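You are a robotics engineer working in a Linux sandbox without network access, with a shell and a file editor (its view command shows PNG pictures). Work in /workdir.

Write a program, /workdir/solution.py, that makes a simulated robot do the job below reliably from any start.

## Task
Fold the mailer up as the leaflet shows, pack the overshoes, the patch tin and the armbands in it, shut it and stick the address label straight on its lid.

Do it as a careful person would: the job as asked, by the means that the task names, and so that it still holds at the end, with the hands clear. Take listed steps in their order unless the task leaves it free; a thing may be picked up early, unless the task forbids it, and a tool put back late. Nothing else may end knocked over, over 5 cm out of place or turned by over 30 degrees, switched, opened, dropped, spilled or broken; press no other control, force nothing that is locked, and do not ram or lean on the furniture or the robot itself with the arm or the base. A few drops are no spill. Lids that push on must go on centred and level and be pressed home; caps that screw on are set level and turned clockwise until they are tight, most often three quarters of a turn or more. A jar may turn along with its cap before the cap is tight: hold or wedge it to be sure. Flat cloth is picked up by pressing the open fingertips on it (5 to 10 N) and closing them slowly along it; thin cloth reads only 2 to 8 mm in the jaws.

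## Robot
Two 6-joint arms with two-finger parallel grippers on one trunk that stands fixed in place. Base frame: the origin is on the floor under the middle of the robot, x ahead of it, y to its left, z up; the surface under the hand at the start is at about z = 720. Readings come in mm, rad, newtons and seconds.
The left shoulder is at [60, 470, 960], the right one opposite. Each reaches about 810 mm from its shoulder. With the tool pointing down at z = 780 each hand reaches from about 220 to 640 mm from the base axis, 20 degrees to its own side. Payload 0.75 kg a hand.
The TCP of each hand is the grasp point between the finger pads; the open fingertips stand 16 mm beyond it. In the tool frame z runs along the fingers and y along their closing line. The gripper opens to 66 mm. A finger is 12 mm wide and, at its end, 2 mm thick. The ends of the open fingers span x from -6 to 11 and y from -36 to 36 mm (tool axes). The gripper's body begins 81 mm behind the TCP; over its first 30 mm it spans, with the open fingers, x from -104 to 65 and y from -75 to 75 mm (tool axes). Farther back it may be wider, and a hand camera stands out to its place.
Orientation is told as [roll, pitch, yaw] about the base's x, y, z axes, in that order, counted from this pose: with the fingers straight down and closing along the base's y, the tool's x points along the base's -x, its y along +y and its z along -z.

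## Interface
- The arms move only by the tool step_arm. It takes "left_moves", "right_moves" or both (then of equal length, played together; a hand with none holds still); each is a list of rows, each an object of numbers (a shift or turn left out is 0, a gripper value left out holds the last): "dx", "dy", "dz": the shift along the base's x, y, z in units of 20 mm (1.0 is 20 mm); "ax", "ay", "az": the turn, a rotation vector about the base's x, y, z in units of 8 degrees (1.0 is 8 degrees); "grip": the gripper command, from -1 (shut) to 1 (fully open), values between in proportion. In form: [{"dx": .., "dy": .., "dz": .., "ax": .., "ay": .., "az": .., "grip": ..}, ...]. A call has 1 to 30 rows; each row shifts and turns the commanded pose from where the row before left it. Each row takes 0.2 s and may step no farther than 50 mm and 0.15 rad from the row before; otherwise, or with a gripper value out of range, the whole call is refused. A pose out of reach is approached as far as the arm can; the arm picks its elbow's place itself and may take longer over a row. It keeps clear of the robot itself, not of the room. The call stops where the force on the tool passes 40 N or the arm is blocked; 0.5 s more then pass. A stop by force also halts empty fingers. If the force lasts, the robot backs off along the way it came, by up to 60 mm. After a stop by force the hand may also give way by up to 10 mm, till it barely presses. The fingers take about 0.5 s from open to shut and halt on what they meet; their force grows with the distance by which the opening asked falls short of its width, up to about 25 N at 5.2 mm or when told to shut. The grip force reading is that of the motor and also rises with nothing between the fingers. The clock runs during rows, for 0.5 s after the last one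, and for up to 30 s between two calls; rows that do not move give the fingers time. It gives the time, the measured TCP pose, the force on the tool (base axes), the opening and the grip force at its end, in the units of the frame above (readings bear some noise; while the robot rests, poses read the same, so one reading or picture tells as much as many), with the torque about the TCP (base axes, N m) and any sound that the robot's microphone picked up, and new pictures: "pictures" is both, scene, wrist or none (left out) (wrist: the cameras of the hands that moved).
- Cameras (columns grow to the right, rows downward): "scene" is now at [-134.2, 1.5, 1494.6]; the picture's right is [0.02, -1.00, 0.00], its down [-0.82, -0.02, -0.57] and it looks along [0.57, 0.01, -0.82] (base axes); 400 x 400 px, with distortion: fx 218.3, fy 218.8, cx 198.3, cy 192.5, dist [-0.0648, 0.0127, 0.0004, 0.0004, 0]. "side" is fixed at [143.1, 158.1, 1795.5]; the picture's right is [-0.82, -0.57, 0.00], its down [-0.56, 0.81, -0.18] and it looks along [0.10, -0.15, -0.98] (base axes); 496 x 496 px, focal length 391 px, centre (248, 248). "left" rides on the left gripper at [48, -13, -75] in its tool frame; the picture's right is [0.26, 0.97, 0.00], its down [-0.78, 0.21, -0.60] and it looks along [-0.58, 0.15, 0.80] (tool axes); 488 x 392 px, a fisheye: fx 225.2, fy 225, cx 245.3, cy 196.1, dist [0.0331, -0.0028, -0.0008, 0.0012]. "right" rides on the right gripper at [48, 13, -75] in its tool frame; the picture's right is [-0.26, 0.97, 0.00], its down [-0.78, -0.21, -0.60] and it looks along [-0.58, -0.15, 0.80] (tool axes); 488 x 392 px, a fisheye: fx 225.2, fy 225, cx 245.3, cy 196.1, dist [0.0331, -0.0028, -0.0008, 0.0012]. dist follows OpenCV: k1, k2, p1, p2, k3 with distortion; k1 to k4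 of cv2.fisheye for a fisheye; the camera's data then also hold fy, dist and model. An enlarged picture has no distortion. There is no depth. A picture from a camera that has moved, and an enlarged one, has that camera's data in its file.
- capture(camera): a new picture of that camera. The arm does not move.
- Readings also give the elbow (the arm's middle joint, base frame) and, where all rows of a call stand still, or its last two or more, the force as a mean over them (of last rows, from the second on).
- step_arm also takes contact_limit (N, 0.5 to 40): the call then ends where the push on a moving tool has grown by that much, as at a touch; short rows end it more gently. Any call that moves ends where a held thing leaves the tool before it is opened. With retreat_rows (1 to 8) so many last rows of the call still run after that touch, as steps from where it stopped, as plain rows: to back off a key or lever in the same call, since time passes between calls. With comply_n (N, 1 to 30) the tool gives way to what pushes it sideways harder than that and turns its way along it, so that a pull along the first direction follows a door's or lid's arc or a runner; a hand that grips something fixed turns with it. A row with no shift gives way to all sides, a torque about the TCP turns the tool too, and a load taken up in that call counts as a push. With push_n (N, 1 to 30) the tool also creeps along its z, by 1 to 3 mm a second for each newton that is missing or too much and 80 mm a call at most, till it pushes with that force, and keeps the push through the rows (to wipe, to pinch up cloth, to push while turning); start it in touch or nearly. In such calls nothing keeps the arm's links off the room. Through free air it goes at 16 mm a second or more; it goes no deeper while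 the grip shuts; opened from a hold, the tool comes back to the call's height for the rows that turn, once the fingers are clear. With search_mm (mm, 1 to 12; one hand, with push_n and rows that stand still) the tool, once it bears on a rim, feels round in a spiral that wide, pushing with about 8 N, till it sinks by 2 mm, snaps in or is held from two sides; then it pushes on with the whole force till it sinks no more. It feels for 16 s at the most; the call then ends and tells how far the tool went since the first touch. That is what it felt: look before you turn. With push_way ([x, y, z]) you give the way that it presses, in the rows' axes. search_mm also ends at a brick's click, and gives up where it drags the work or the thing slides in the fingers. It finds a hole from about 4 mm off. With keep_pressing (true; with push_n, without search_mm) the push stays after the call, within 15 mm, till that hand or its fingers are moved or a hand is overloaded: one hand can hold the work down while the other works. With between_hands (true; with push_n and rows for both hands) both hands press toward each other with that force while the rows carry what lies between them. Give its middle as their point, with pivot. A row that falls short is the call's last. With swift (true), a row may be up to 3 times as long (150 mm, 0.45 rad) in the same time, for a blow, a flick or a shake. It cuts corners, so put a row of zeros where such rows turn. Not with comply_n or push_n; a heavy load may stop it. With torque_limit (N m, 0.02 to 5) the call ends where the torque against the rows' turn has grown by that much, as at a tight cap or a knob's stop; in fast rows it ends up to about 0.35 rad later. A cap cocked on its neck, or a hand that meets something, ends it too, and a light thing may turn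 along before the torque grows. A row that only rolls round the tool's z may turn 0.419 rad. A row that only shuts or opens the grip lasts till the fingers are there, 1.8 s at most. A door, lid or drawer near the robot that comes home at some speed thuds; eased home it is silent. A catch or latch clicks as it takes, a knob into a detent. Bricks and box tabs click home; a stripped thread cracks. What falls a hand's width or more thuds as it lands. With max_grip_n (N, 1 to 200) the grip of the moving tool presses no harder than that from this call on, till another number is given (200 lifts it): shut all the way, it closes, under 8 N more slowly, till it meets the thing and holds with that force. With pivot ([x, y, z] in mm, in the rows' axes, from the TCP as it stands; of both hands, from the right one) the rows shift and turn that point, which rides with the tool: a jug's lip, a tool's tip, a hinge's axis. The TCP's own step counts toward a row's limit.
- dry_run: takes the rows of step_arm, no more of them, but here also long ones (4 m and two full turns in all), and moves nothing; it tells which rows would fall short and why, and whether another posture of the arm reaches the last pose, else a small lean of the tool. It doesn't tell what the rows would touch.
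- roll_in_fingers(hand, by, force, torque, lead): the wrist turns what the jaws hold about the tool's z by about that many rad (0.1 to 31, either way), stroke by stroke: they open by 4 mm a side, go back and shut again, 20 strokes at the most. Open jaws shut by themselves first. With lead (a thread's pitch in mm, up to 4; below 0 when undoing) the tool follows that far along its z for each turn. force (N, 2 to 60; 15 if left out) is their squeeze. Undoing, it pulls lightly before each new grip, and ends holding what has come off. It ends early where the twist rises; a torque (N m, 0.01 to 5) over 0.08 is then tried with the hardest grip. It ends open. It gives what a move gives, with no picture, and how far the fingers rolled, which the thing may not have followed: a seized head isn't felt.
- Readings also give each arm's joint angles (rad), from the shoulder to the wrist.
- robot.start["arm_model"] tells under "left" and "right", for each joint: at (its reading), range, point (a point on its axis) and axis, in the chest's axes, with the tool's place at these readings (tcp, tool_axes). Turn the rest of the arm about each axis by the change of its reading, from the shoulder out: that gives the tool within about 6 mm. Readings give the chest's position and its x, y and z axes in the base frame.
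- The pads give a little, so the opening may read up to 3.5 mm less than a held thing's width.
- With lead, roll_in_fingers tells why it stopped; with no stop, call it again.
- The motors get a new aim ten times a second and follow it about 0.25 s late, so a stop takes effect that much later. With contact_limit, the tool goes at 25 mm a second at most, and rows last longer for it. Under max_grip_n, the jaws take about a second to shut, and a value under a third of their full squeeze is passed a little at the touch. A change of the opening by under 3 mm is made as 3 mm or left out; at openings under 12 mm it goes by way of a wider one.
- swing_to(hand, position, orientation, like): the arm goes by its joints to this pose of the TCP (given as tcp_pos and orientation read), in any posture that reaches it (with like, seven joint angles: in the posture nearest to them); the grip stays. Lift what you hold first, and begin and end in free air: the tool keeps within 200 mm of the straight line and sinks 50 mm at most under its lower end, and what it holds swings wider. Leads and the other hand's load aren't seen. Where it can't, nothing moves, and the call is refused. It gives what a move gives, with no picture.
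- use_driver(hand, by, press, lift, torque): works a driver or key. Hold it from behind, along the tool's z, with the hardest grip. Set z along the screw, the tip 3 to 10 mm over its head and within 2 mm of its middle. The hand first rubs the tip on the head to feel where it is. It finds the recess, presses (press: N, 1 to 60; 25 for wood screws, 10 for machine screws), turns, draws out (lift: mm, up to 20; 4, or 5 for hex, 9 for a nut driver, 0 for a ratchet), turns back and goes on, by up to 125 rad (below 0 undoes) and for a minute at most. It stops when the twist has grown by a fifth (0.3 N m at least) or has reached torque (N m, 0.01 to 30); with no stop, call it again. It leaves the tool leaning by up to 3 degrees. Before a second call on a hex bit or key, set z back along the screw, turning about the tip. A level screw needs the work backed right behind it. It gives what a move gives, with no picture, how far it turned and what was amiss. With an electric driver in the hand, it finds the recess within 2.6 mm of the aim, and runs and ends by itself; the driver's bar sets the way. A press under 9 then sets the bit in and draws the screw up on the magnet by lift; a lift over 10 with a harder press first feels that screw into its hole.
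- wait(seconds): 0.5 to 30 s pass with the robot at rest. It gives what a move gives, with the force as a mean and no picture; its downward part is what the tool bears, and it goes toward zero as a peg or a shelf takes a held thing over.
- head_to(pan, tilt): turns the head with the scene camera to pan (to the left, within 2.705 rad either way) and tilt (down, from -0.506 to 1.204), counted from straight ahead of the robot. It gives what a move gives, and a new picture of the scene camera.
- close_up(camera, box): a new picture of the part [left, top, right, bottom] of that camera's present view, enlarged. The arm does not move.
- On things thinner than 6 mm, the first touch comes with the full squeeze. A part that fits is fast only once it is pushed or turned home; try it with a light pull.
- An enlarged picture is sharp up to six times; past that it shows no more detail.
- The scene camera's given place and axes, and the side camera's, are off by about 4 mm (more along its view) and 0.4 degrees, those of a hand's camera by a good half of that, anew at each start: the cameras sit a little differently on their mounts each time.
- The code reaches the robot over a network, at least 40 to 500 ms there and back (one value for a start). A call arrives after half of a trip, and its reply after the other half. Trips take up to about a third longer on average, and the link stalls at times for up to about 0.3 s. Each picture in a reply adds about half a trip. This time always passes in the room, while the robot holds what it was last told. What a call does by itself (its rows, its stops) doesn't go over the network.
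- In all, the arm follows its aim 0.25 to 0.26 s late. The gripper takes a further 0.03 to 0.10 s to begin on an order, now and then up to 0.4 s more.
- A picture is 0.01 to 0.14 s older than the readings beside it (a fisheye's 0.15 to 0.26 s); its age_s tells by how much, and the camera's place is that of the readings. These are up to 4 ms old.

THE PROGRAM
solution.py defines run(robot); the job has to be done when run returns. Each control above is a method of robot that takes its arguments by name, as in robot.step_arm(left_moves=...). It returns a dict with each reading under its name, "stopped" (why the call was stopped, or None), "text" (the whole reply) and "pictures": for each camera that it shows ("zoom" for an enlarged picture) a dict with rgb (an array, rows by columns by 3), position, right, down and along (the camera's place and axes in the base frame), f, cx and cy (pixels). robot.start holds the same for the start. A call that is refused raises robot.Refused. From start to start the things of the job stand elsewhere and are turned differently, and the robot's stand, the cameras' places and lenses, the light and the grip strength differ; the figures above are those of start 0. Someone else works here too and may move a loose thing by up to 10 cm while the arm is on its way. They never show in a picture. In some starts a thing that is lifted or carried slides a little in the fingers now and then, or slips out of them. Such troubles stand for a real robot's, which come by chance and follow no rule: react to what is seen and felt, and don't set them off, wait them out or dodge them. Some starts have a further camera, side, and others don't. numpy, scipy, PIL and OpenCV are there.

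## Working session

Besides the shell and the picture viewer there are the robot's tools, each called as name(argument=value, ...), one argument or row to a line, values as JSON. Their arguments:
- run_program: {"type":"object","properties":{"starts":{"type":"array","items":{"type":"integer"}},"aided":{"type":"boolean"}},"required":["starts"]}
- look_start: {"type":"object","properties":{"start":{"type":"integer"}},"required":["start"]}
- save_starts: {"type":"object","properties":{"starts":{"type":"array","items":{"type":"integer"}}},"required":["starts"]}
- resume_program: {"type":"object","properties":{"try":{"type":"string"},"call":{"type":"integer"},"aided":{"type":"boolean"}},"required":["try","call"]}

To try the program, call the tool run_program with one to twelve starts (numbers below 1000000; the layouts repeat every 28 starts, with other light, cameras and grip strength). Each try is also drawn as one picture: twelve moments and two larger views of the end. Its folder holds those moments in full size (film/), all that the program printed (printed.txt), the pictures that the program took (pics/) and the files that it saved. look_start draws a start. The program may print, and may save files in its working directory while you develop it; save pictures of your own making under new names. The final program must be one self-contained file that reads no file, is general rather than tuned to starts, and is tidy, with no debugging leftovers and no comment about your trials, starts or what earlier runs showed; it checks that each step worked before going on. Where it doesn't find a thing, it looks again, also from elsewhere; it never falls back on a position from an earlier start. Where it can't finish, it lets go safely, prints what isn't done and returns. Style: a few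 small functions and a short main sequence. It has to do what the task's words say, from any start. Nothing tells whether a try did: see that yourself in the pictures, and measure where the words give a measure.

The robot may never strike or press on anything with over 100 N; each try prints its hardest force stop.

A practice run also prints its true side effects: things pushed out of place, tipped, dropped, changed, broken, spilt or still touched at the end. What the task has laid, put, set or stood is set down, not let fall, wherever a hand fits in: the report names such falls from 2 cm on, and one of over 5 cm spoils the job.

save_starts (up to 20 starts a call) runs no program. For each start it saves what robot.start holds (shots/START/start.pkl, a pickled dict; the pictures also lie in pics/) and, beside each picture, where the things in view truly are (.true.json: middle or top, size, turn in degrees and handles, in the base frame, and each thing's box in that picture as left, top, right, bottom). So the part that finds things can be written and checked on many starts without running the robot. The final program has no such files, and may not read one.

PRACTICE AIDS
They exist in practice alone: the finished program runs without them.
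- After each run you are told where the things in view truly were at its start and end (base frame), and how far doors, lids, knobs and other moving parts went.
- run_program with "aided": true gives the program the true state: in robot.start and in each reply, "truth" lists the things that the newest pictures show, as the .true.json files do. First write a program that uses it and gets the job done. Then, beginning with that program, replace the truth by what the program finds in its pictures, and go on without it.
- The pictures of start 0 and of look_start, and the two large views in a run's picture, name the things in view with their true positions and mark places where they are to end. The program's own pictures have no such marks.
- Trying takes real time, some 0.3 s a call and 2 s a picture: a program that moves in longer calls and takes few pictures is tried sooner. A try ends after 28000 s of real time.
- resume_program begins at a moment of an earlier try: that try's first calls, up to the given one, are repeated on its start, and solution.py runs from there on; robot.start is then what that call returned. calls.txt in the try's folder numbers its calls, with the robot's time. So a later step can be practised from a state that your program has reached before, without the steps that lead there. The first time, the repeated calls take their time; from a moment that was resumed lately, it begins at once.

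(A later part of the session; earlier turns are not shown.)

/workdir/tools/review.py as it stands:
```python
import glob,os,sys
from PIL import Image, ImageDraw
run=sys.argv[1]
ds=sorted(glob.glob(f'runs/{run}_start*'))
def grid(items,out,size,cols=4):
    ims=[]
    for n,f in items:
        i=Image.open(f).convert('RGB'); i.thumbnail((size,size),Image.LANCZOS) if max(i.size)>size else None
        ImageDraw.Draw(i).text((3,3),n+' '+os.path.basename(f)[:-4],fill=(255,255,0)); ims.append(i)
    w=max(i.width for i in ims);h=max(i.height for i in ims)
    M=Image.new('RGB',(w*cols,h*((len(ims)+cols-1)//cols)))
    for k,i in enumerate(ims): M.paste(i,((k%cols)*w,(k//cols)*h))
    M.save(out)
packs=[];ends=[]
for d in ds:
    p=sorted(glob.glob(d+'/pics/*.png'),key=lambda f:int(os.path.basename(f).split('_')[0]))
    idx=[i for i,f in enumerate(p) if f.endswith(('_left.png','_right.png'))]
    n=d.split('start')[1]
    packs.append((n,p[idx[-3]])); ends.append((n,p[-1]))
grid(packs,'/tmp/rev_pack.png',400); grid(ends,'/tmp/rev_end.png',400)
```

run_program(
  starts=[2039,3000,3001,3002,3003,3004,3005,3006,3007,3008,3009,3010],
)

```text
start 2039: the program ran to its end; ended at 1362 s after 615 calls; force stops 0; side effects: none; picture: runs/125_start2039/film.png
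truly, at the start (base frame, mm): mailer middle [251.0, 26.0, 721.0], turned -105.0 degrees; overshoes middle [385.0, 550.0, 737.0], turned 101.0 degrees; mailer inside top [255.0, 25.0, 723.0], turned -105.0 degrees; patch tin middle [419.0, 456.0, 737.0], turned 17.0 degrees; armbands middle [433.0, 379.0, 737.0], turned 22.0 degrees; address label middle [367.0, -271.0, 795.0], turned -77.0 degrees; small order board middle [410.0, 469.0, 724.0], turned 17.0 degrees; mailer back wall middle [334.0, 4.0, 721.0], turned to -0.0 degrees (shut 90.0, open 0.0); mailer left back ear middle [362.0, 114.0, 721.0], turned to 0.0 degrees (shut 90.0, open 0.0); mailer left outer wall middle [284.0, 147.0, 721.0], turned to -0.0 degrees (shut 90.0, open 0.0); mailer front wall middle [169.0, 49.0, 721.0], turned to -0.0 degrees (shut 90.0, open 0.0); mailer right back ear middle [302.0, -106.0, 721.0], turned to 0.0 degrees (shut 90.0, open 0.0); mailer lid middle [415.0, -18.0, 721.0], turned to -0.0 degrees (shut 90.0, open 0.0); mailer right outer wall middle [218.0, -94.0, 721.0], turned to -0.0 degrees (shut 90.0, open 0.0); mailer left wall top middle [293.0, 181.0, 721.0], turned to 0.0 degrees (shut 90.0, open 0.0); mailer left front ear middle [200.0, 158.0, 721.0], turned to -0.0 degrees (shut 90.0, open 0.0)
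truly, at the end (base frame, mm): mailer middle [376.0, 18.0, 721.0], turned -93.0 degrees; overshoes middle [383.0, -11.0, 731.0], turned -3.0 degrees; mailer inside top [380.0, 18.0, 723.0], turned -93.0 degrees; patch tin middle [385.0, -12.0, 748.0], turned -47.0 degrees; armbands middle [384.0, 47.0, 731.0], turned 175.0 degrees; address label middle [379.0, -1.0, 784.0], turned -92.0 degrees; small order board middle [410.0, 469.0, 724.0], turned 17.0 degrees; label feeder middle [409.0, -261.0, 757.0], turned -77.0 degrees
truly, parts that move: mailer back wall turns from 90 (shut) to 0 (open) degrees: -0 at the start, -0 to 145.3 on the way, 91.1 at the end; mailer left back ear turns from 90 (shut) to 0 (open) degrees: 0 at the start, -20.9 to 156.3 on the way, 89.5 at the end; mailer left outer wall turns from 90 (shut) to 0 (open) degrees: -0 at the start, -0 to 91 on the way, 89.6 at the end; mailer front wall turns from 90 (shut) to 0 (open) degrees: -0 at the start, -0 to 91.2 on the way, 89.3 at the end; mailer right back ear turns from 90 (shut) to 0 (open) degrees: 0 at the start, -8.5 to 146.2 on the way, 89.5 at the end; mailer lid turns from 90 (shut) to 0 (open) degrees: -0 at the start, -3.2 to 91.5 on the way, 91.5 at the end; mailer right outer wall turns from 90 (shut) to 0 (open) degrees: -0 at the start, -0 to 90.5 on the way, 89.6 at the end; mailer left wall top turns from 90 (shut) to 0 (open) degrees: 0 at the start, 0 to 98.4 on the way, 87 at the end
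The mailer is folded, packed, shut and labelled.

start 3000: the program ran to its end; ended at 1159 s after 597 calls; force stops 0; side effects: none; picture: runs/125_start3000/film.png
truly, at the start (base frame, mm): mailer middle [330.0, 117.0, 721.0], turned -96.0 degrees; overshoes middle [556.0, 453.0, 737.0], turned -11.0 degrees; mailer inside top [334.0, 116.0, 723.0], turned -96.0 degrees; patch tin middle [456.0, 456.0, 737.0], turned -95.0 degrees; armbands middle [379.0, 473.0, 737.0], turned -90.0 degrees; address label middle [324.0, -282.0, 795.0], turned -102.0 degrees; mailer right outer wall middle [316.0, -7.0, 721.0], turned to -0.0 degrees (shut 90.0, open 0.0); mailer right front ear middle [234.0, 13.0, 721.0], turned to -0.0 degrees (shut 90.0, open 0.0); mailer right wall top middle [312.0, -42.0, 721.0], turned to 0.0 degrees (shut 90.0, open 0.0); mailer front wall middle [245.0, 126.0, 721.0], turned to 0.0 degrees (shut 90.0, open 0.0); mailer right inner wall middle [308.0, -76.0, 721.0], turned to 0.0 degrees (shut 90.0, open 0.0); mailer right back ear middle [401.0, -6.0, 721.0], turned to 0.0 degrees (shut 90.0, open 0.0); mailer back wall middle [415.0, 107.0, 721.0], turned to -0.0 degrees (shut 90.0, open 0.0); small order board middle [471.0, 460.0, 724.0], turned -95.0 degrees; mailer left inner wall middle [352.0, 310.0, 721.0], turned to 0.0 degrees (shut 90.0, open 0.0); mailer right lid wing middle [487.0, -7.0, 721.0], turned to 0.0 degrees (shut 90.0, open 0.0)
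truly, at the end (base frame, mm): mailer middle [391.0, 14.0, 721.0], turned -92.0 degrees; overshoes middle [395.0, -14.0, 731.0], turned 178.0 degrees; mailer inside top [395.0, 14.0, 723.0], turned -92.0 degrees; patch tin middle [395.0, -18.0, 748.0], turned -157.0 degrees; armbands middle [394.0, 47.0, 731.0], turned 177.0 degrees; address label middle [393.0, -6.0, 784.0], turned -92.0 degrees; small order board middle [471.0, 460.0, 724.0], turned -95.0 degrees; label feeder middle [366.0, -291.0, 757.0], turned -102.0 degrees
truly, parts that move: mailer right outer wall turns from 90 (shut) to 0 (open) degrees: -0 at the start, -0 to 90.4 on the way, 89.6 at the end; mailer right front ear turns from 90 (shut) to 0 (open) degrees: -0 at the start, -0.6 to 157.2 on the way, 89.5 at the end; mailer right wall top turns from 90 (shut) to 0 (open) degrees: 0 at the start, 0 to 99.5 on the way, 85.9 at the end; mailer front wall turns from 90 (shut) to 0 (open) degrees: 0 at the start, 0 to 89.7 on the way, 89.3 at the end; mailer right inner wall turns from 90 (shut) to 0 (open) degrees: 0 at the start, -0.1 to 109.7 on the way, 93.4 at the end; mailer right back ear turns from 90 (shut) to 0 (open) degrees: 0 at the start, -5.8 to 150.2 on the way, 89.5 at the end; mailer back wall turns from 90 (shut) to 0 (open) degrees: -0 at the start, -0 to 144.1 on the way, 91 at the end; mailer left inner wall turns from 90 (shut) to 0 (open) degrees: 0 at the start, 0 to 109.5 on the way, 98.4 at the end
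The mailer is folded, packed, shut and labelled.

start 3001: the program ran to its end; ended at 1207 s after 618 calls; force stops 0; side effects: none; picture: runs/125_start3001/film.png
truly, at the start (base frame, mm): mailer middle [306.0, 122.0, 721.0], turned -89.0 degrees; overshoes middle [486.0, 478.0, 737.0], turned 6.0 degrees; mailer inside top [310.0, 122.0, 723.0], turned -89.0 degrees; patch tin middle [389.0, 452.0, 737.0], turned -78.0 degrees; armbands middle [311.0, 446.0, 737.0], turned -73.0 degrees; address label middle [408.0, -204.0, 795.0], turned -87.0 degrees; mailer right outer wall middle [307.0, -3.0, 721.0], turned to -0.0 degrees (shut 90.0, open 0.0); mailer right front ear middle [223.0, 7.0, 721.0], turned to -0.0 degrees (shut 90.0, open 0.0); mailer right wall top middle [308.0, -38.0, 721.0], turned to 0.0 degrees (shut 90.0, open 0.0); mailer front wall middle [220.0, 120.0, 721.0], turned to 0.0 degrees (shut 90.0, open 0.0); mailer right back ear middle [391.0, 9.0, 721.0], turned to 0.0 degrees (shut 90.0, open 0.0); mailer right inner wall middle [308.0, -72.0, 721.0], turned to 0.0 degrees (shut 90.0, open 0.0); mailer back wall middle [391.0, 123.0, 721.0], turned to -0.0 degrees (shut 90.0, open 0.0); small order board middle [403.0, 460.0, 724.0], turned -78.0 degrees; mailer right lid wing middle [477.0, 19.0, 721.0], turned to 0.0 degrees (shut 90.0, open 0.0); mailer lid middle [475.0, 124.0, 721.0], turned to -0.0 degrees (shut 90.0, open 0.0)
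truly, at the end (base frame, mm): mailer middle [395.0, 63.0, 721.0], turned -93.0 degrees; overshoes middle [400.0, 37.0, 731.0], turned 176.0 degrees; mailer inside top [399.0, 63.0, 723.0], turned -93.0 degrees; patch tin middle [398.0, 34.0, 748.0], turned -97.0 degrees; armbands middle [399.0, 95.0, 731.0], turned 176.0 degrees; address label middle [395.0, 43.0, 784.0], turned -93.0 degrees; small order board middle [403.0, 460.0, 724.0], turned -78.0 degrees; label feeder middle [451.0, -202.0, 757.0], turned -87.0 degrees
truly, parts that move: mailer right outer wall turns from 90 (shut) to 0 (open) degrees: -0 at the start, -0 to 90.5 on the way, 89.6 at the end; mailer right front ear turns from 90 (shut) to 0 (open) degrees: -0 at the start, -2.4 to 162.1 on the way, 89.5 at the end; mailer right wall top turns from 90 (shut) to 0 (open) degrees: 0 at the start, -0.1 to 99.3 on the way, 82.1 at the end; mailer front wall turns from 90 (shut) to 0 (open) degrees: 0 at the start, 0 to 90 on the way, 89.4 at the end; mailer right back ear turns from 90 (shut) to 0 (open) degrees: 0 at the start, -4.9 to 148.9 on the way, 89.5 at the end; mailer right inner wall turns from 90 (shut) to 0 (open) degrees: 0 at the start, -0.1 to 99.4 on the way, 97.1 at the end; mailer back wall turns from 90 (shut) to 0 (open) degrees: -0 at the start, -0 to 143.9 on the way, 91 at the end; mailer right lid wing turns from 90 (shut) to 0 (open) degrees: 0 at the start, -0.1 to 154.1 on the way, 89.3 at the end
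Trying to pack the patch tin: the hand does not see the patch tin where the head did.
The mailer is folded, packed, shut and labelled.

start 3002: the program ran to its end; ended at 1202 s after 614 calls; force stops 0; side effects: none; picture: runs/125_start3002/film.png
truly, at the start (base frame, mm): mailer middle [319.0, 95.0, 721.0], turned -63.0 degrees; overshoes middle [386.0, 594.0, 737.0], turned 98.0 degrees; mailer inside top [323.0, 97.0, 723.0], turned -63.0 degrees; patch tin middle [416.0, 498.0, 737.0], turned 14.0 degrees; armbands middle [425.0, 420.0, 737.0], turned 19.0 degrees; address label middle [348.0, -239.0, 795.0], turned -82.0 degrees; mailer front wall middle [244.0, 56.0, 721.0], turned to 0.0 degrees (shut 90.0, open 0.0); mailer right front ear middle [296.0, -45.0, 721.0], turned to -0.0 degrees (shut 90.0, open 0.0); mailer right outer wall middle [376.0, -16.0, 721.0], turned to -0.0 degrees (shut 90.0, open 0.0); mailer right wall top middle [392.0, -47.0, 721.0], turned to 0.0 degrees (shut 90.0, open 0.0); mailer back wall middle [396.0, 134.0, 721.0], turned to -0.0 degrees (shut 90.0, open 0.0); mailer right inner wall middle [408.0, -78.0, 721.0], turned to 0.0 degrees (shut 90.0, open 0.0); mailer left front ear middle [193.0, 158.0, 721.0], turned to -0.0 degrees (shut 90.0, open 0.0); mailer right back ear middle [446.0, 32.0, 721.0], turned to 0.0 degrees (shut 90.0, open 0.0); mailer left outer wall middle [262.0, 206.0, 721.0], turned to -0.0 degrees (shut 90.0, open 0.0); small order board middle [407.0, 511.0, 724.0], turned 14.0 degrees
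truly, at the end (base frame, mm): mailer middle [385.0, 46.0, 721.0], turned -91.0 degrees; mailer inside top [389.0, 46.0, 723.0], turned -91.0 degrees; patch tin middle [390.0, 17.0, 748.0], turned -69.0 degrees; armbands middle [389.0, 75.0, 731.0], turned 180.0 degrees; address label middle [387.0, 24.0, 784.0], turned -91.0 degrees; small order board middle [407.0, 511.0, 724.0], turned 14.0 degrees; label feeder middle [391.0, -233.0, 757.0], turned -82.0 degrees
truly, parts that move: mailer front wall turns from 90 (shut) to 0 (open) degrees: 0 at the start, 0 to 90 on the way, 89.4 at the end; mailer right front ear turns from 90 (shut) to 0 (open) degrees: -0 at the start, -1.1 to 159.4 on the way, 89.5 at the end; mailer right outer wall turns from 90 (shut) to 0 (open) degrees: -0 at the start, -0 to 90.5 on the way, 89.6 at the end; mailer right wall top turns from 90 (shut) to 0 (open) degrees: 0 at the start, 0 to 99.5 on the way, 82 at the end; mailer back wall turns from 90 (shut) to 0 (open) degrees: -0 at the start, -0 to 143.6 on the way, 91 at the end; mailer right inner wall turns from 90 (shut) to 0 (open) degrees: 0 at the start, -0.1 to 99.6 on the way, 97.3 at the end; mailer left front ear turns from 90 (shut) to 0 (open) degrees: -0 at the start, -0 to 156.5 on the way, 89.5 at the end; mailer right back ear turns from 90 (shut) to 0 (open) degrees: 0 at the start, -5 to 151.7 on the way, 89.5 at the end
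Trying to pack the patch tin: the hand does not see the patch tin where the head did.
The mailer is folded, packed, shut and labelled.

start 3003: the program ran to its end; ended at 1346 s after 600 calls; force stops 0; side effects: none; picture: runs/125_start3003/film.png
truly, at the start (base frame, mm): mailer middle [360.0, 132.0, 721.0], turned -77.0 degrees; overshoes middle [592.0, 469.0, 737.0], turned -24.0 degrees; mailer inside top [364.0, 133.0, 723.0], turned -77.0 degrees; patch tin middle [495.0, 495.0, 737.0], turned -108.0 degrees; armbands middle [424.0, 528.0, 737.0], turned -103.0 degrees; address label middle [379.0, -217.0, 795.0], turned -87.0 degrees; mailer right front ear middle [305.0, 2.0, 721.0], turned to -0.0 degrees (shut 90.0, open 0.0); mailer front wall middle [277.0, 112.0, 721.0], turned to 0.0 degrees (shut 90.0, open 0.0); mailer right outer wall middle [389.0, 10.0, 721.0], turned to -0.0 degrees (shut 90.0, open 0.0); mailer right wall top middle [397.0, -24.0, 721.0], turned to 0.0 degrees (shut 90.0, open 0.0); mailer right inner wall middle [405.0, -57.0, 721.0], turned to 0.0 degrees (shut 90.0, open 0.0); mailer left front ear middle [252.0, 223.0, 721.0], turned to -0.0 degrees (shut 90.0, open 0.0); mailer left inner wall middle [315.0, 321.0, 721.0], turned to 0.0 degrees (shut 90.0, open 0.0); mailer right back ear middle [469.0, 41.0, 721.0], turned to 0.0 degrees (shut 90.0, open 0.0); mailer left wall top middle [323.0, 287.0, 721.0], turned to 0.0 degrees (shut 90.0, open 0.0); mailer back wall middle [444.0, 152.0, 721.0], turned to -0.0 degrees (shut 90.0, open 0.0)
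truly, at the end (base frame, mm): mailer middle [381.0, 66.0, 721.0], turned -91.0 degrees; overshoes middle [386.0, 41.0, 731.0], turned -2.0 degrees; patch tin middle [387.0, 37.0, 748.0], turned -137.0 degrees; armbands middle [387.0, 98.0, 731.0], turned 178.0 degrees; address label middle [386.0, 46.0, 784.0], turned -90.0 degrees; small order board middle [511.0, 495.0, 724.0], turned -108.0 degrees; label feeder middle [421.0, -214.0, 757.0], turned -87.0 degrees; mailer left wall top middle [383.0, 156.0, 785.0], turned to 81.6 degrees (shut 90.0, open 0.0)
truly, parts that move: mailer right front ear turns from 90 (shut) to 0 (open) degrees: -0 at the start, -0 to 160.2 on the way, 89.5 at the end; mailer front wall turns from 90 (shut) to 0 (open) degrees: 0 at the start, 0 to 90.1 on the way, 89.3 at the end; mailer right outer wall turns from 90 (shut) to 0 (open) degrees: -0 at the start, -0 to 90.5 on the way, 89.6 at the end; mailer right wall top turns from 90 (shut) to 0 (open) degrees: 0 at the start, 0 to 99.3 on the way, 82.9 at the end; mailer right inner wall turns from 90 (shut) to 0 (open) degrees: 0 at the start, 0 to 99.2 on the way, 96.4 at the end; mailer left front ear turns from 90 (shut) to 0 (open) degrees: -0 at the start, -0 to 156.3 on the way, 89.5 at the end; mailer left inner wall turns from 90 (shut) to 0 (open) degrees: 0 at the start, -1.5 to 100.4 on the way, 97.7 at the end; mailer right back ear turns from 90 (shut) to 0 (open) degrees: 0 at the start, -7.4 to 148.6 on the way, 89.5 at the end
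The mailer is folded, packed, shut and labelled.

start 3004: the program ran to its end; ended at 1286 s after 629 calls; force stops 0; side effects: none; picture: runs/125_start3004/film.png
truly, at the start (base frame, mm): mailer middle [328.0, 90.0, 721.0], turned -106.0 degrees; overshoes middle [546.0, 366.0, 737.0], turned -43.0 degrees; mailer inside top [332.0, 89.0, 723.0], turned -106.0 degrees; patch tin middle [463.0, 422.0, 737.0], turned -127.0 degrees; armbands middle [407.0, 477.0, 737.0], turned -122.0 degrees; address label middle [374.0, -312.0, 795.0], turned -109.0 degrees; mailer right outer wall middle [293.0, -30.0, 721.0], turned to -0.0 degrees (shut 90.0, open 0.0); mailer right wall top middle [283.0, -64.0, 721.0], turned to 0.0 degrees (shut 90.0, open 0.0); mailer right front ear middle [215.0, 5.0, 721.0], turned to -0.0 degrees (shut 90.0, open 0.0); mailer right back ear middle [377.0, -43.0, 721.0], turned to 0.0 degrees (shut 90.0, open 0.0); mailer right inner wall middle [273.0, -96.0, 721.0], turned to 0.0 degrees (shut 90.0, open 0.0); mailer front wall middle [247.0, 114.0, 721.0], turned to 0.0 degrees (shut 90.0, open 0.0); mailer back wall middle [410.0, 65.0, 721.0], turned to -0.0 degrees (shut 90.0, open 0.0); mailer right lid wing middle [461.0, -59.0, 721.0], turned to 0.0 degrees (shut 90.0, open 0.0); mailer lid middle [491.0, 42.0, 721.0], turned to -0.0 degrees (shut 90.0, open 0.0); small order board middle [478.0, 417.0, 724.0], turned -127.0 degrees
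truly, at the end (base frame, mm): mailer middle [389.0, 10.0, 721.0], turned -90.0 degrees; overshoes middle [394.0, -17.0, 731.0], turned -1.0 degrees; patch tin middle [394.0, -21.0, 748.0], turned -154.0 degrees; armbands middle [392.0, 43.0, 731.0], turned 179.0 degrees; address label middle [392.0, -10.0, 784.0], turned -90.0 degrees; label feeder middle [414.0, -325.0, 757.0], turned -109.0 degrees; small order board middle [478.0, 417.0, 724.0], turned -127.0 degrees
truly, parts that move: mailer right outer wall turns from 90 (shut) to 0 (open) degrees: -0 at the start, -0 to 90.5 on the way, 89.6 at the end; mailer right wall top turns from 90 (shut) to 0 (open) degrees: 0 at the start, 0 to 99.4 on the way, 84.7 at the end; mailer right front ear turns from 90 (shut) to 0 (open) degrees: -0 at the start, -0.8 to 161.5 on the way, 89.5 at the end; mailer right back ear turns from 90 (shut) to 0 (open) degrees: 0 at the start, -6.6 to 150.5 on the way, 89.5 at the end; mailer right inner wall turns from 90 (shut) to 0 (open) degrees: 0 at the start, 0 to 108.2 on the way, 94.6 at the end; mailer front wall turns from 90 (shut) to 0 (open) degrees: 0 at the start, 0 to 89.8 on the way, 89.3 at the end; mailer back wall turns from 90 (shut) to 0 (open) degrees: -0 at the start, -0 to 144.5 on the way, 91.1 at the end; mailer right lid wing turns from 90 (shut) to 0 (open) degrees: 0 at the start, -0.2 to 156.4 on the way, 91.2 at the end
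Trying to pack the patch tin: the hand does not see the patch tin where the head did.
The mailer is folded, packed, shut and labelled.

start 3005: the program ran to its end; ended at 1196 s after 598 calls; force stops 0; side effects: none; picture: runs/125_start3005/film.png
truly, at the start (base frame, mm): mailer middle [333.0, 29.0, 721.0], turned -91.0 degrees; overshoes middle [394.0, 490.0, 737.0], turned 93.0 degrees; mailer inside top [337.0, 29.0, 723.0], turned -91.0 degrees; patch tin middle [415.0, 392.0, 737.0], turned 9.0 degrees; armbands middle [418.0, 314.0, 737.0], turned 14.0 degrees; address label middle [368.0, -263.0, 795.0], turned -118.0 degrees; small order board middle [408.0, 406.0, 724.0], turned 9.0 degrees; mailer left inner wall middle [335.0, 224.0, 721.0], turned to 0.0 degrees (shut 90.0, open 0.0); mailer front wall middle [247.0, 30.0, 721.0], turned to 0.0 degrees (shut 90.0, open 0.0); mailer left wall top middle [334.0, 189.0, 721.0], turned to 0.0 degrees (shut 90.0, open 0.0); mailer right front ear middle [247.0, -83.0, 721.0], turned to -0.0 degrees (shut 90.0, open 0.0); mailer left back ear middle [418.0, 142.0, 721.0], turned to 0.0 degrees (shut 90.0, open 0.0); mailer right outer wall middle [331.0, -96.0, 721.0], turned to -0.0 degrees (shut 90.0, open 0.0); mailer back wall middle [418.0, 29.0, 721.0], turned to -0.0 degrees (shut 90.0, open 0.0); mailer left outer wall middle [334.0, 154.0, 721.0], turned to -0.0 degrees (shut 90.0, open 0.0); mailer left front ear middle [250.0, 144.0, 721.0], turned to -0.0 degrees (shut 90.0, open 0.0)
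truly, at the end (base frame, mm): mailer middle [388.0, 6.0, 721.0], turned -92.0 degrees; overshoes middle [390.0, -20.0, 731.0], turned -1.0 degrees; mailer inside top [392.0, 6.0, 723.0], turned -92.0 degrees; patch tin middle [392.0, -25.0, 748.0], turned -56.0 degrees; armbands middle [395.0, 38.0, 731.0], turned -1.0 degrees; address label middle [390.0, -13.0, 784.0], turned -92.0 degrees; small order board middle [408.0, 406.0, 724.0], turned 9.0 degrees; label feeder middle [406.0, -284.0, 757.0], turned -118.0 degrees
truly, parts that move: mailer left inner wall turns from 90 (shut) to 0 (open) degrees: 0 at the start, 0 to 99.3 on the way, 95.3 at the end; mailer front wall turns from 90 (shut) to 0 (open) degrees: 0 at the start, 0 to 91.1 on the way, 89.4 at the end; mailer left wall top turns from 90 (shut) to 0 (open) degrees: 0 at the start, 0 to 98.5 on the way, 84 at the end; mailer right front ear turns from 90 (shut) to 0 (open) degrees: -0 at the start, -3 to 163.1 on the way, 89.5 at the end; mailer left back ear turns from 90 (shut) to 0 (open) degrees: 0 at the start, -19.4 to 155.4 on the way, 89.5 at the end; mailer right outer wall turns from 90 (shut) to 0 (open) degrees: -0 at the start, -0 to 90.6 on the way, 89.6 at the end; mailer back wall turns from 90 (shut) to 0 (open) degrees: -0 at the start, -0 to 144.8 on the way, 91 at the end; mailer left outer wall turns from 90 (shut) to 0 (open) degrees: -0 at the start, -0 to 90.7 on the way, 89.6 at the end
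The mailer is folded, packed, shut and labelled.

start 3006: the program ran to its end; ended at 1335 s after 671 calls; force stops 0; side effects: none; picture: runs/125_start3006/film.png
truly, at the start (base frame, mm): mailer middle [272.0, -42.0, 721.0], turned -80.0 degrees; overshoes middle [510.0, 415.0, 737.0], turned 54.0 degrees; mailer inside top [276.0, -41.0, 723.0], turned -80.0 degrees; patch tin middle [465.0, 326.0, 737.0], turned -30.0 degrees; armbands middle [417.0, 263.0, 737.0], turned -25.0 degrees; address label middle [370.0, -368.0, 795.0], turned -74.0 degrees; mailer back wall middle [357.0, -27.0, 721.0], turned to -0.0 degrees (shut 90.0, open 0.0); mailer front wall middle [188.0, -57.0, 721.0], turned to 0.0 degrees (shut 90.0, open 0.0); mailer right outer wall middle [294.0, -165.0, 721.0], turned to -0.0 degrees (shut 90.0, open 0.0); mailer right back ear middle [375.0, -139.0, 721.0], turned to 0.0 degrees (shut 90.0, open 0.0); mailer right front ear middle [209.0, -169.0, 721.0], turned to -0.0 degrees (shut 90.0, open 0.0); mailer right wall top middle [300.0, -199.0, 721.0], turned to 0.0 degrees (shut 90.0, open 0.0); mailer left outer wall middle [250.0, 81.0, 721.0], turned to -0.0 degrees (shut 90.0, open 0.0); mailer left back ear middle [335.0, 85.0, 721.0], turned to 0.0 degrees (shut 90.0, open 0.0); mailer left front ear middle [170.0, 55.0, 721.0], turned to -0.0 degrees (shut 90.0, open 0.0); mailer right inner wall middle [306.0, -233.0, 721.0], turned to 0.0 degrees (shut 90.0, open 0.0)
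truly, at the end (base frame, mm): mailer middle [396.0, 10.0, 721.0], turned -89.0 degrees; overshoes middle [404.0, -17.0, 731.0], turned -2.0 degrees; patch tin middle [400.0, -15.0, 748.0], turned -59.0 degrees; armbands middle [401.0, 47.0, 731.0], turned 180.0 degrees; address label middle [403.0, -10.0, 784.0], turned -89.0 degrees; label feeder middle [411.0, -356.0, 757.0], turned -75.0 degrees; small order board middle [468.0, 341.0, 724.0], turned -30.0 degrees
truly, parts that move: mailer back wall turns from 90 (shut) to 0 (open) degrees: -0 at the start, -0 to 145 on the way, 91.1 at the end; mailer front wall turns from 90 (shut) to 0 (open) degrees: 0 at the start, 0 to 90.2 on the way, 89.3 at the end; mailer right outer wall turns from 90 (shut) to 0 (open) degrees: -0 at the start, -0 to 90.5 on the way, 89.6 at the end; mailer right back ear turns from 90 (shut) to 0 (open) degrees: 0 at the start, -7.5 to 151.7 on the way, 89.5 at the end; mailer right front ear turns from 90 (shut) to 0 (open) degrees: -0 at the start, -0 to 159.2 on the way, 89.5 at the end; mailer right wall top turns from 90 (shut) to 0 (open) degrees: 0 at the start, 0 to 99.1 on the way, 82.2 at the end; mailer left outer wall turns from 90 (shut) to 0 (open) degrees: -0 at the start, -0 to 92.3 on the way, 89.6 at the end; mailer left back ear turns from 90 (shut) to 0 (open) degrees: 0 at the start, -19.9 to 151.8 on the way, 89.5 at the end
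Trying to pack the patch tin: the hand does not see the patch tin where the head did.
The mailer is folded, packed, shut and labelled.

start 3007: the program ran to its end; ended at 1209 s after 608 calls; force stops 0; side effects: none; picture: runs/125_start3007/film.png
truly, at the start (base frame, mm): mailer middle [282.0, 44.0, 721.0], turned -62.0 degrees; overshoes middle [368.0, 354.0, 737.0], turned -172.0 degrees; mailer inside top [286.0, 46.0, 723.0], turned -62.0 degrees; patch tin middle [464.0, 383.0, 737.0], turned 104.0 degrees; armbands middle [543.0, 391.0, 737.0], turned 109.0 degrees; address label middle [412.0, -313.0, 795.0], turned -61.0 degrees; mailer right outer wall middle [341.0, -66.0, 721.0], turned to -0.0 degrees (shut 90.0, open 0.0); mailer right back ear middle [410.0, -17.0, 721.0], turned to 0.0 degrees (shut 90.0, open 0.0); mailer right wall top middle [357.0, -97.0, 721.0], turned to 0.0 degrees (shut 90.0, open 0.0); mailer right inner wall middle [373.0, -127.0, 721.0], turned to 0.0 degrees (shut 90.0, open 0.0); mailer right front ear middle [261.0, -96.0, 721.0], turned to -0.0 degrees (shut 90.0, open 0.0); mailer back wall middle [358.0, 84.0, 721.0], turned to -0.0 degrees (shut 90.0, open 0.0); small order board middle [451.0, 374.0, 724.0], turned 104.0 degrees; mailer right lid wing middle [481.0, 31.0, 721.0], turned to 0.0 degrees (shut 90.0, open 0.0); mailer front wall middle [207.0, 4.0, 721.0], turned to 0.0 degrees (shut 90.0, open 0.0); mailer left lid wing middle [383.0, 217.0, 721.0], turned to 0.0 degrees (shut 90.0, open 0.0)
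truly, at the end (base frame, mm): mailer middle [376.0, 6.0, 721.0], turned -92.0 degrees; overshoes middle [382.0, -19.0, 731.0], turned -3.0 degrees; mailer inside top [380.0, 6.0, 723.0], turned -92.0 degrees; patch tin middle [382.0, -23.0, 748.0], turned 74.0 degrees; armbands middle [385.0, 35.0, 731.0], turned -2.0 degrees; address label middle [379.0, -13.0, 784.0], turned -92.0 degrees; small order board middle [451.0, 374.0, 724.0], turned 104.0 degrees; label feeder middle [449.0, -292.0, 757.0], turned -62.0 degrees
truly, parts that move: mailer right outer wall turns from 90 (shut) to 0 (open) degrees: -0 at the start, -0 to 90.5 on the way, 89.6 at the end; mailer right back ear turns from 90 (shut) to 0 (open) degrees: 0 at the start, -5.8 to 149 on the way, 89.5 at the end; mailer right wall top turns from 90 (shut) to 0 (open) degrees: 0 at the start, 0 to 99 on the way, 82.3 at the end; mailer right inner wall turns from 90 (shut) to 0 (open) degrees: 0 at the start, -0.1 to 99.8 on the way, 97 at the end; mailer right front ear turns from 90 (shut) to 0 (open) degrees: -0 at the start, -0 to 161.7 on the way, 89.5 at the end; mailer back wall turns from 90 (shut) to 0 (open) degrees: -0 at the start, -0 to 144.3 on the way, 91.1 at the end; mailer right lid wing turns from 90 (shut) to 0 (open) degrees: 0 at the start, 0 to 152.8 on the way, 89.1 at the end; mailer front wall turns from 90 (shut) to 0 (open) degrees: 0 at the start, 0 to 90.2 on the way, 89.3 at the end
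The mailer is folded, packed, shut and labelled.

start 3008: the program ran to its end; ended at 1231 s after 599 calls; force stops 0; side effects: none; picture: runs/125_start3008/film.png
truly, at the start (base frame, mm): mailer middle [267.0, 29.0, 721.0], turned -75.0 degrees; overshoes middle [443.0, 344.0, 737.0], turned -104.0 degrees; mailer inside top [271.0, 30.0, 723.0], turned -75.0 degrees; patch tin middle [451.0, 443.0, 737.0], turned 172.0 degrees; armbands middle [472.0, 519.0, 737.0], turned 177.0 degrees; address label middle [346.0, -250.0, 795.0], turned -82.0 degrees; mailer back wall middle [350.0, 51.0, 721.0], turned to -0.0 degrees (shut 90.0, open 0.0); mailer right outer wall middle [300.0, -92.0, 721.0], turned to -0.0 degrees (shut 90.0, open 0.0); mailer right back ear middle [378.0, -60.0, 721.0], turned to 0.0 degrees (shut 90.0, open 0.0); mailer front wall middle [185.0, 7.0, 721.0], turned to 0.0 degrees (shut 90.0, open 0.0); mailer right wall top middle [309.0, -126.0, 721.0], turned to 0.0 degrees (shut 90.0, open 0.0); mailer right front ear middle [216.0, -103.0, 721.0], turned to -0.0 degrees (shut 90.0, open 0.0); mailer lid middle [431.0, 72.0, 721.0], turned to -0.0 degrees (shut 90.0, open 0.0); mailer left outer wall middle [235.0, 149.0, 721.0], turned to -0.0 degrees (shut 90.0, open 0.0); mailer left back ear middle [319.0, 160.0, 721.0], turned to 0.0 degrees (shut 90.0, open 0.0); mailer right inner wall middle [318.0, -159.0, 721.0], turned to 0.0 degrees (shut 90.0, open 0.0)
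truly, at the end (base frame, mm): mailer middle [385.0, 31.0, 721.0], turned -90.0 degrees; overshoes middle [390.0, 1.0, 731.0], turned -1.0 degrees; mailer inside top [389.0, 31.0, 723.0], turned -90.0 degrees; patch tin middle [391.0, 0.0, 748.0], turned 109.0 degrees; armbands middle [388.0, 63.0, 731.0], turned 0.0 degrees; address label middle [388.0, 11.0, 784.0], turned -90.0 degrees; small order board middle [454.0, 428.0, 724.0], turned 172.0 degrees; label feeder middle [389.0, -245.0, 757.0], turned -82.0 degrees
truly, parts that move: mailer back wall turns from 90 (shut) to 0 (open) degrees: -0 at the start, -0 to 144.7 on the way, 91 at the end; mailer right outer wall turns from 90 (shut) to 0 (open) degrees: -0 at the start, -0 to 90.5 on the way, 89.6 at the end; mailer right back ear turns from 90 (shut) to 0 (open) degrees: 0 at the start, -7.3 to 146.3 on the way, 89.5 at the end; mailer front wall turns from 90 (shut) to 0 (open) degrees: 0 at the start, 0 to 90 on the way, 89.4 at the end; mailer right wall top turns from 90 (shut) to 0 (open) degrees: 0 at the start, 0 to 99.4 on the way, 82.3 at the end; mailer right front ear turns from 90 (shut) to 0 (open) degrees: -0 at the start, -7 to 162.5 on the way, 89.5 at the end; mailer lid turns from 90 (shut) to 0 (open) degrees: -0 at the start, -3.3 to 91.5 on the way, 91.5 at the end; mailer left outer wall turns from 90 (shut) to 0 (open) degrees: -0 at the start, -0 to 92.5 on the way, 89.6 at the end
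The mailer is folded, packed, shut and labelled.

start 3009: the program ran to its end; ended at 1167 s after 602 calls; force stops 0; side effects: none; picture: runs/125_start3009/film.png
truly, at the start (base frame, mm): mailer middle [285.0, 41.0, 721.0], turned -93.0 degrees; overshoes middle [239.0, 368.0, 737.0], turned 164.0 degrees; mailer inside top [289.0, 41.0, 723.0], turned -93.0 degrees; patch tin middle [339.0, 357.0, 737.0], turned 80.0 degrees; armbands middle [414.0, 334.0, 737.0], turned 85.0 degrees; address label middle [380.0, -321.0, 795.0], turned -60.0 degrees; small order board middle [323.0, 354.0, 724.0], turned 80.0 degrees; mailer left inner wall middle [295.0, 235.0, 721.0], turned to 0.0 degrees (shut 90.0, open 0.0); mailer left wall top middle [293.0, 201.0, 721.0], turned to 0.0 degrees (shut 90.0, open 0.0); mailer left outer wall middle [291.0, 166.0, 721.0], turned to -0.0 degrees (shut 90.0, open 0.0); mailer left back ear middle [375.0, 151.0, 721.0], turned to 0.0 degrees (shut 90.0, open 0.0); mailer back wall middle [371.0, 37.0, 721.0], turned to -0.0 degrees (shut 90.0, open 0.0); mailer right outer wall middle [279.0, -83.0, 721.0], turned to -0.0 degrees (shut 90.0, open 0.0); mailer front wall middle [200.0, 46.0, 721.0], turned to 0.0 degrees (shut 90.0, open 0.0); mailer left front ear middle [207.0, 159.0, 721.0], turned to -0.0 degrees (shut 90.0, open 0.0); mailer right back ear middle [364.0, -76.0, 721.0], turned to 0.0 degrees (shut 90.0, open 0.0)
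truly, at the end (base frame, mm): mailer middle [377.0, 11.0, 721.0], turned -90.0 degrees; overshoes middle [383.0, -17.0, 731.0], turned -3.0 degrees; patch tin middle [380.0, -20.0, 748.0], turned 17.0 degrees; armbands middle [383.0, 41.0, 731.0], turned -3.0 degrees; address label middle [377.0, -9.0, 784.0], turned -90.0 degrees; small order board middle [323.0, 354.0, 724.0], turned 80.0 degrees; label feeder middle [417.0, -299.0, 757.0], turned -60.0 degrees
truly, parts that move: mailer left inner wall turns from 90 (shut) to 0 (open) degrees: 0 at the start, -0.7 to 101.6 on the way, 94 at the end; mailer left wall top turns from 90 (shut) to 0 (open) degrees: 0 at the start, -0.8 to 94.3 on the way, 85.3 at the end; mailer left outer wall turns from 90 (shut) to 0 (open) degrees: -0 at the start, -0 to 93.1 on the way, 89.6 at the end; mailer left back ear turns from 90 (shut) to 0 (open) degrees: 0 at the start, -17.1 to 152.8 on the way, 89.5 at the end; mailer back wall turns from 90 (shut) to 0 (open) degrees: -0 at the start, -0 to 143.9 on the way, 91.1 at the end; mailer right outer wall turns from 90 (shut) to 0 (open) degrees: -0 at the start, -0 to 90.5 on the way, 89.6 at the end; mailer front wall turns from 90 (shut) to 0 (open) degrees: 0 at the start, 0 to 89.8 on the way, 89.3 at the end; mailer left front ear turns from 90 (shut) to 0 (open) degrees: -0 at the start, -0 to 156.1 on the way, 89.5 at the end
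The mailer is folded, packed, shut and labelled.

start 3010: the program ran to its end; ended at 1288 s after 605 calls; force stops 0; side effects: none; picture: runs/125_start3010/film.png
truly, at the start (base frame, mm): mailer middle [302.0, 36.0, 721.0], turned -95.0 degrees; overshoes middle [413.0, 337.0, 737.0], turned -113.0 degrees; mailer inside top [306.0, 36.0, 723.0], turned -95.0 degrees; patch tin middle [437.0, 434.0, 737.0], turned 163.0 degrees; armbands middle [469.0, 506.0, 737.0], turned 168.0 degrees; address label middle [339.0, -334.0, 795.0], turned -117.0 degrees; small order board middle [437.0, 418.0, 724.0], turned 163.0 degrees; mailer left inner wall middle [317.0, 230.0, 721.0], turned to 0.0 degrees (shut 90.0, open 0.0); mailer back wall middle [387.0, 29.0, 721.0], turned to -0.0 degrees (shut 90.0, open 0.0); mailer right back ear middle [376.0, -84.0, 721.0], turned to 0.0 degrees (shut 90.0, open 0.0); mailer right outer wall middle [292.0, -88.0, 721.0], turned to -0.0 degrees (shut 90.0, open 0.0); mailer left wall top middle [315.0, 196.0, 721.0], turned to 0.0 degrees (shut 90.0, open 0.0); mailer right wall top middle [289.0, -123.0, 721.0], turned to 0.0 degrees (shut 90.0, open 0.0); mailer lid middle [471.0, 23.0, 721.0], turned to -0.0 degrees (shut 90.0, open 0.0); mailer right lid wing middle [462.0, -82.0, 721.0], turned to 0.0 degrees (shut 90.0, open 0.0); mailer front wall middle [217.0, 43.0, 721.0], turned to -0.0 degrees (shut 90.0, open 0.0)
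truly, at the end (base frame, mm): mailer middle [398.0, 3.0, 721.0], turned -92.0 degrees; overshoes middle [402.0, -24.0, 731.0], turned 177.0 degrees; patch tin middle [400.0, -28.0, 748.0], turned 100.0 degrees; address label middle [400.0, -17.0, 784.0], turned -91.0 degrees; label feeder middle [378.0, -353.0, 757.0], turned -117.0 degrees; small order board middle [437.0, 418.0, 724.0], turned 163.0 degrees
truly, parts that move: mailer left inner wall turns from 90 (shut) to 0 (open) degrees: 0 at the start, 0 to 99.9 on the way, 96.3 at the end; mailer back wall turns from 90 (shut) to 0 (open) degrees: -0 at the start, -0 to 143.9 on the way, 91.1 at the end; mailer right back ear turns from 90 (shut) to 0 (open) degrees: 0 at the start, -5.6 to 148.9 on the way, 89.5 at the end; mailer right outer wall turns from 90 (shut) to 0 (open) degrees: -0 at the start, -0 to 90.5 on the way, 89.6 at the end; mailer left wall top turns from 90 (shut) to 0 (open) degrees: 0 at the start, -0.1 to 94.9 on the way, 83 at the end; mailer right wall top turns from 90 (shut) to 0 (open) degrees: 0 at the start, 0 to 99.4 on the way, 85.8 at the end; mailer lid turns from 90 (shut) to 0 (open) degrees: -0 at the start, -3.3 to 91.5 on the way, 91.5 at the end; mailer right lid wing turns from 90 (shut) to 0 (open) degrees: 0 at the start, -0.3 to 154.6 on the way, 90.3 at the end
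The mailer is folded, packed, shut and labelled.
```

```bash
cd /workdir; python3 tools/review.py 125
```

```text
(no output)
```

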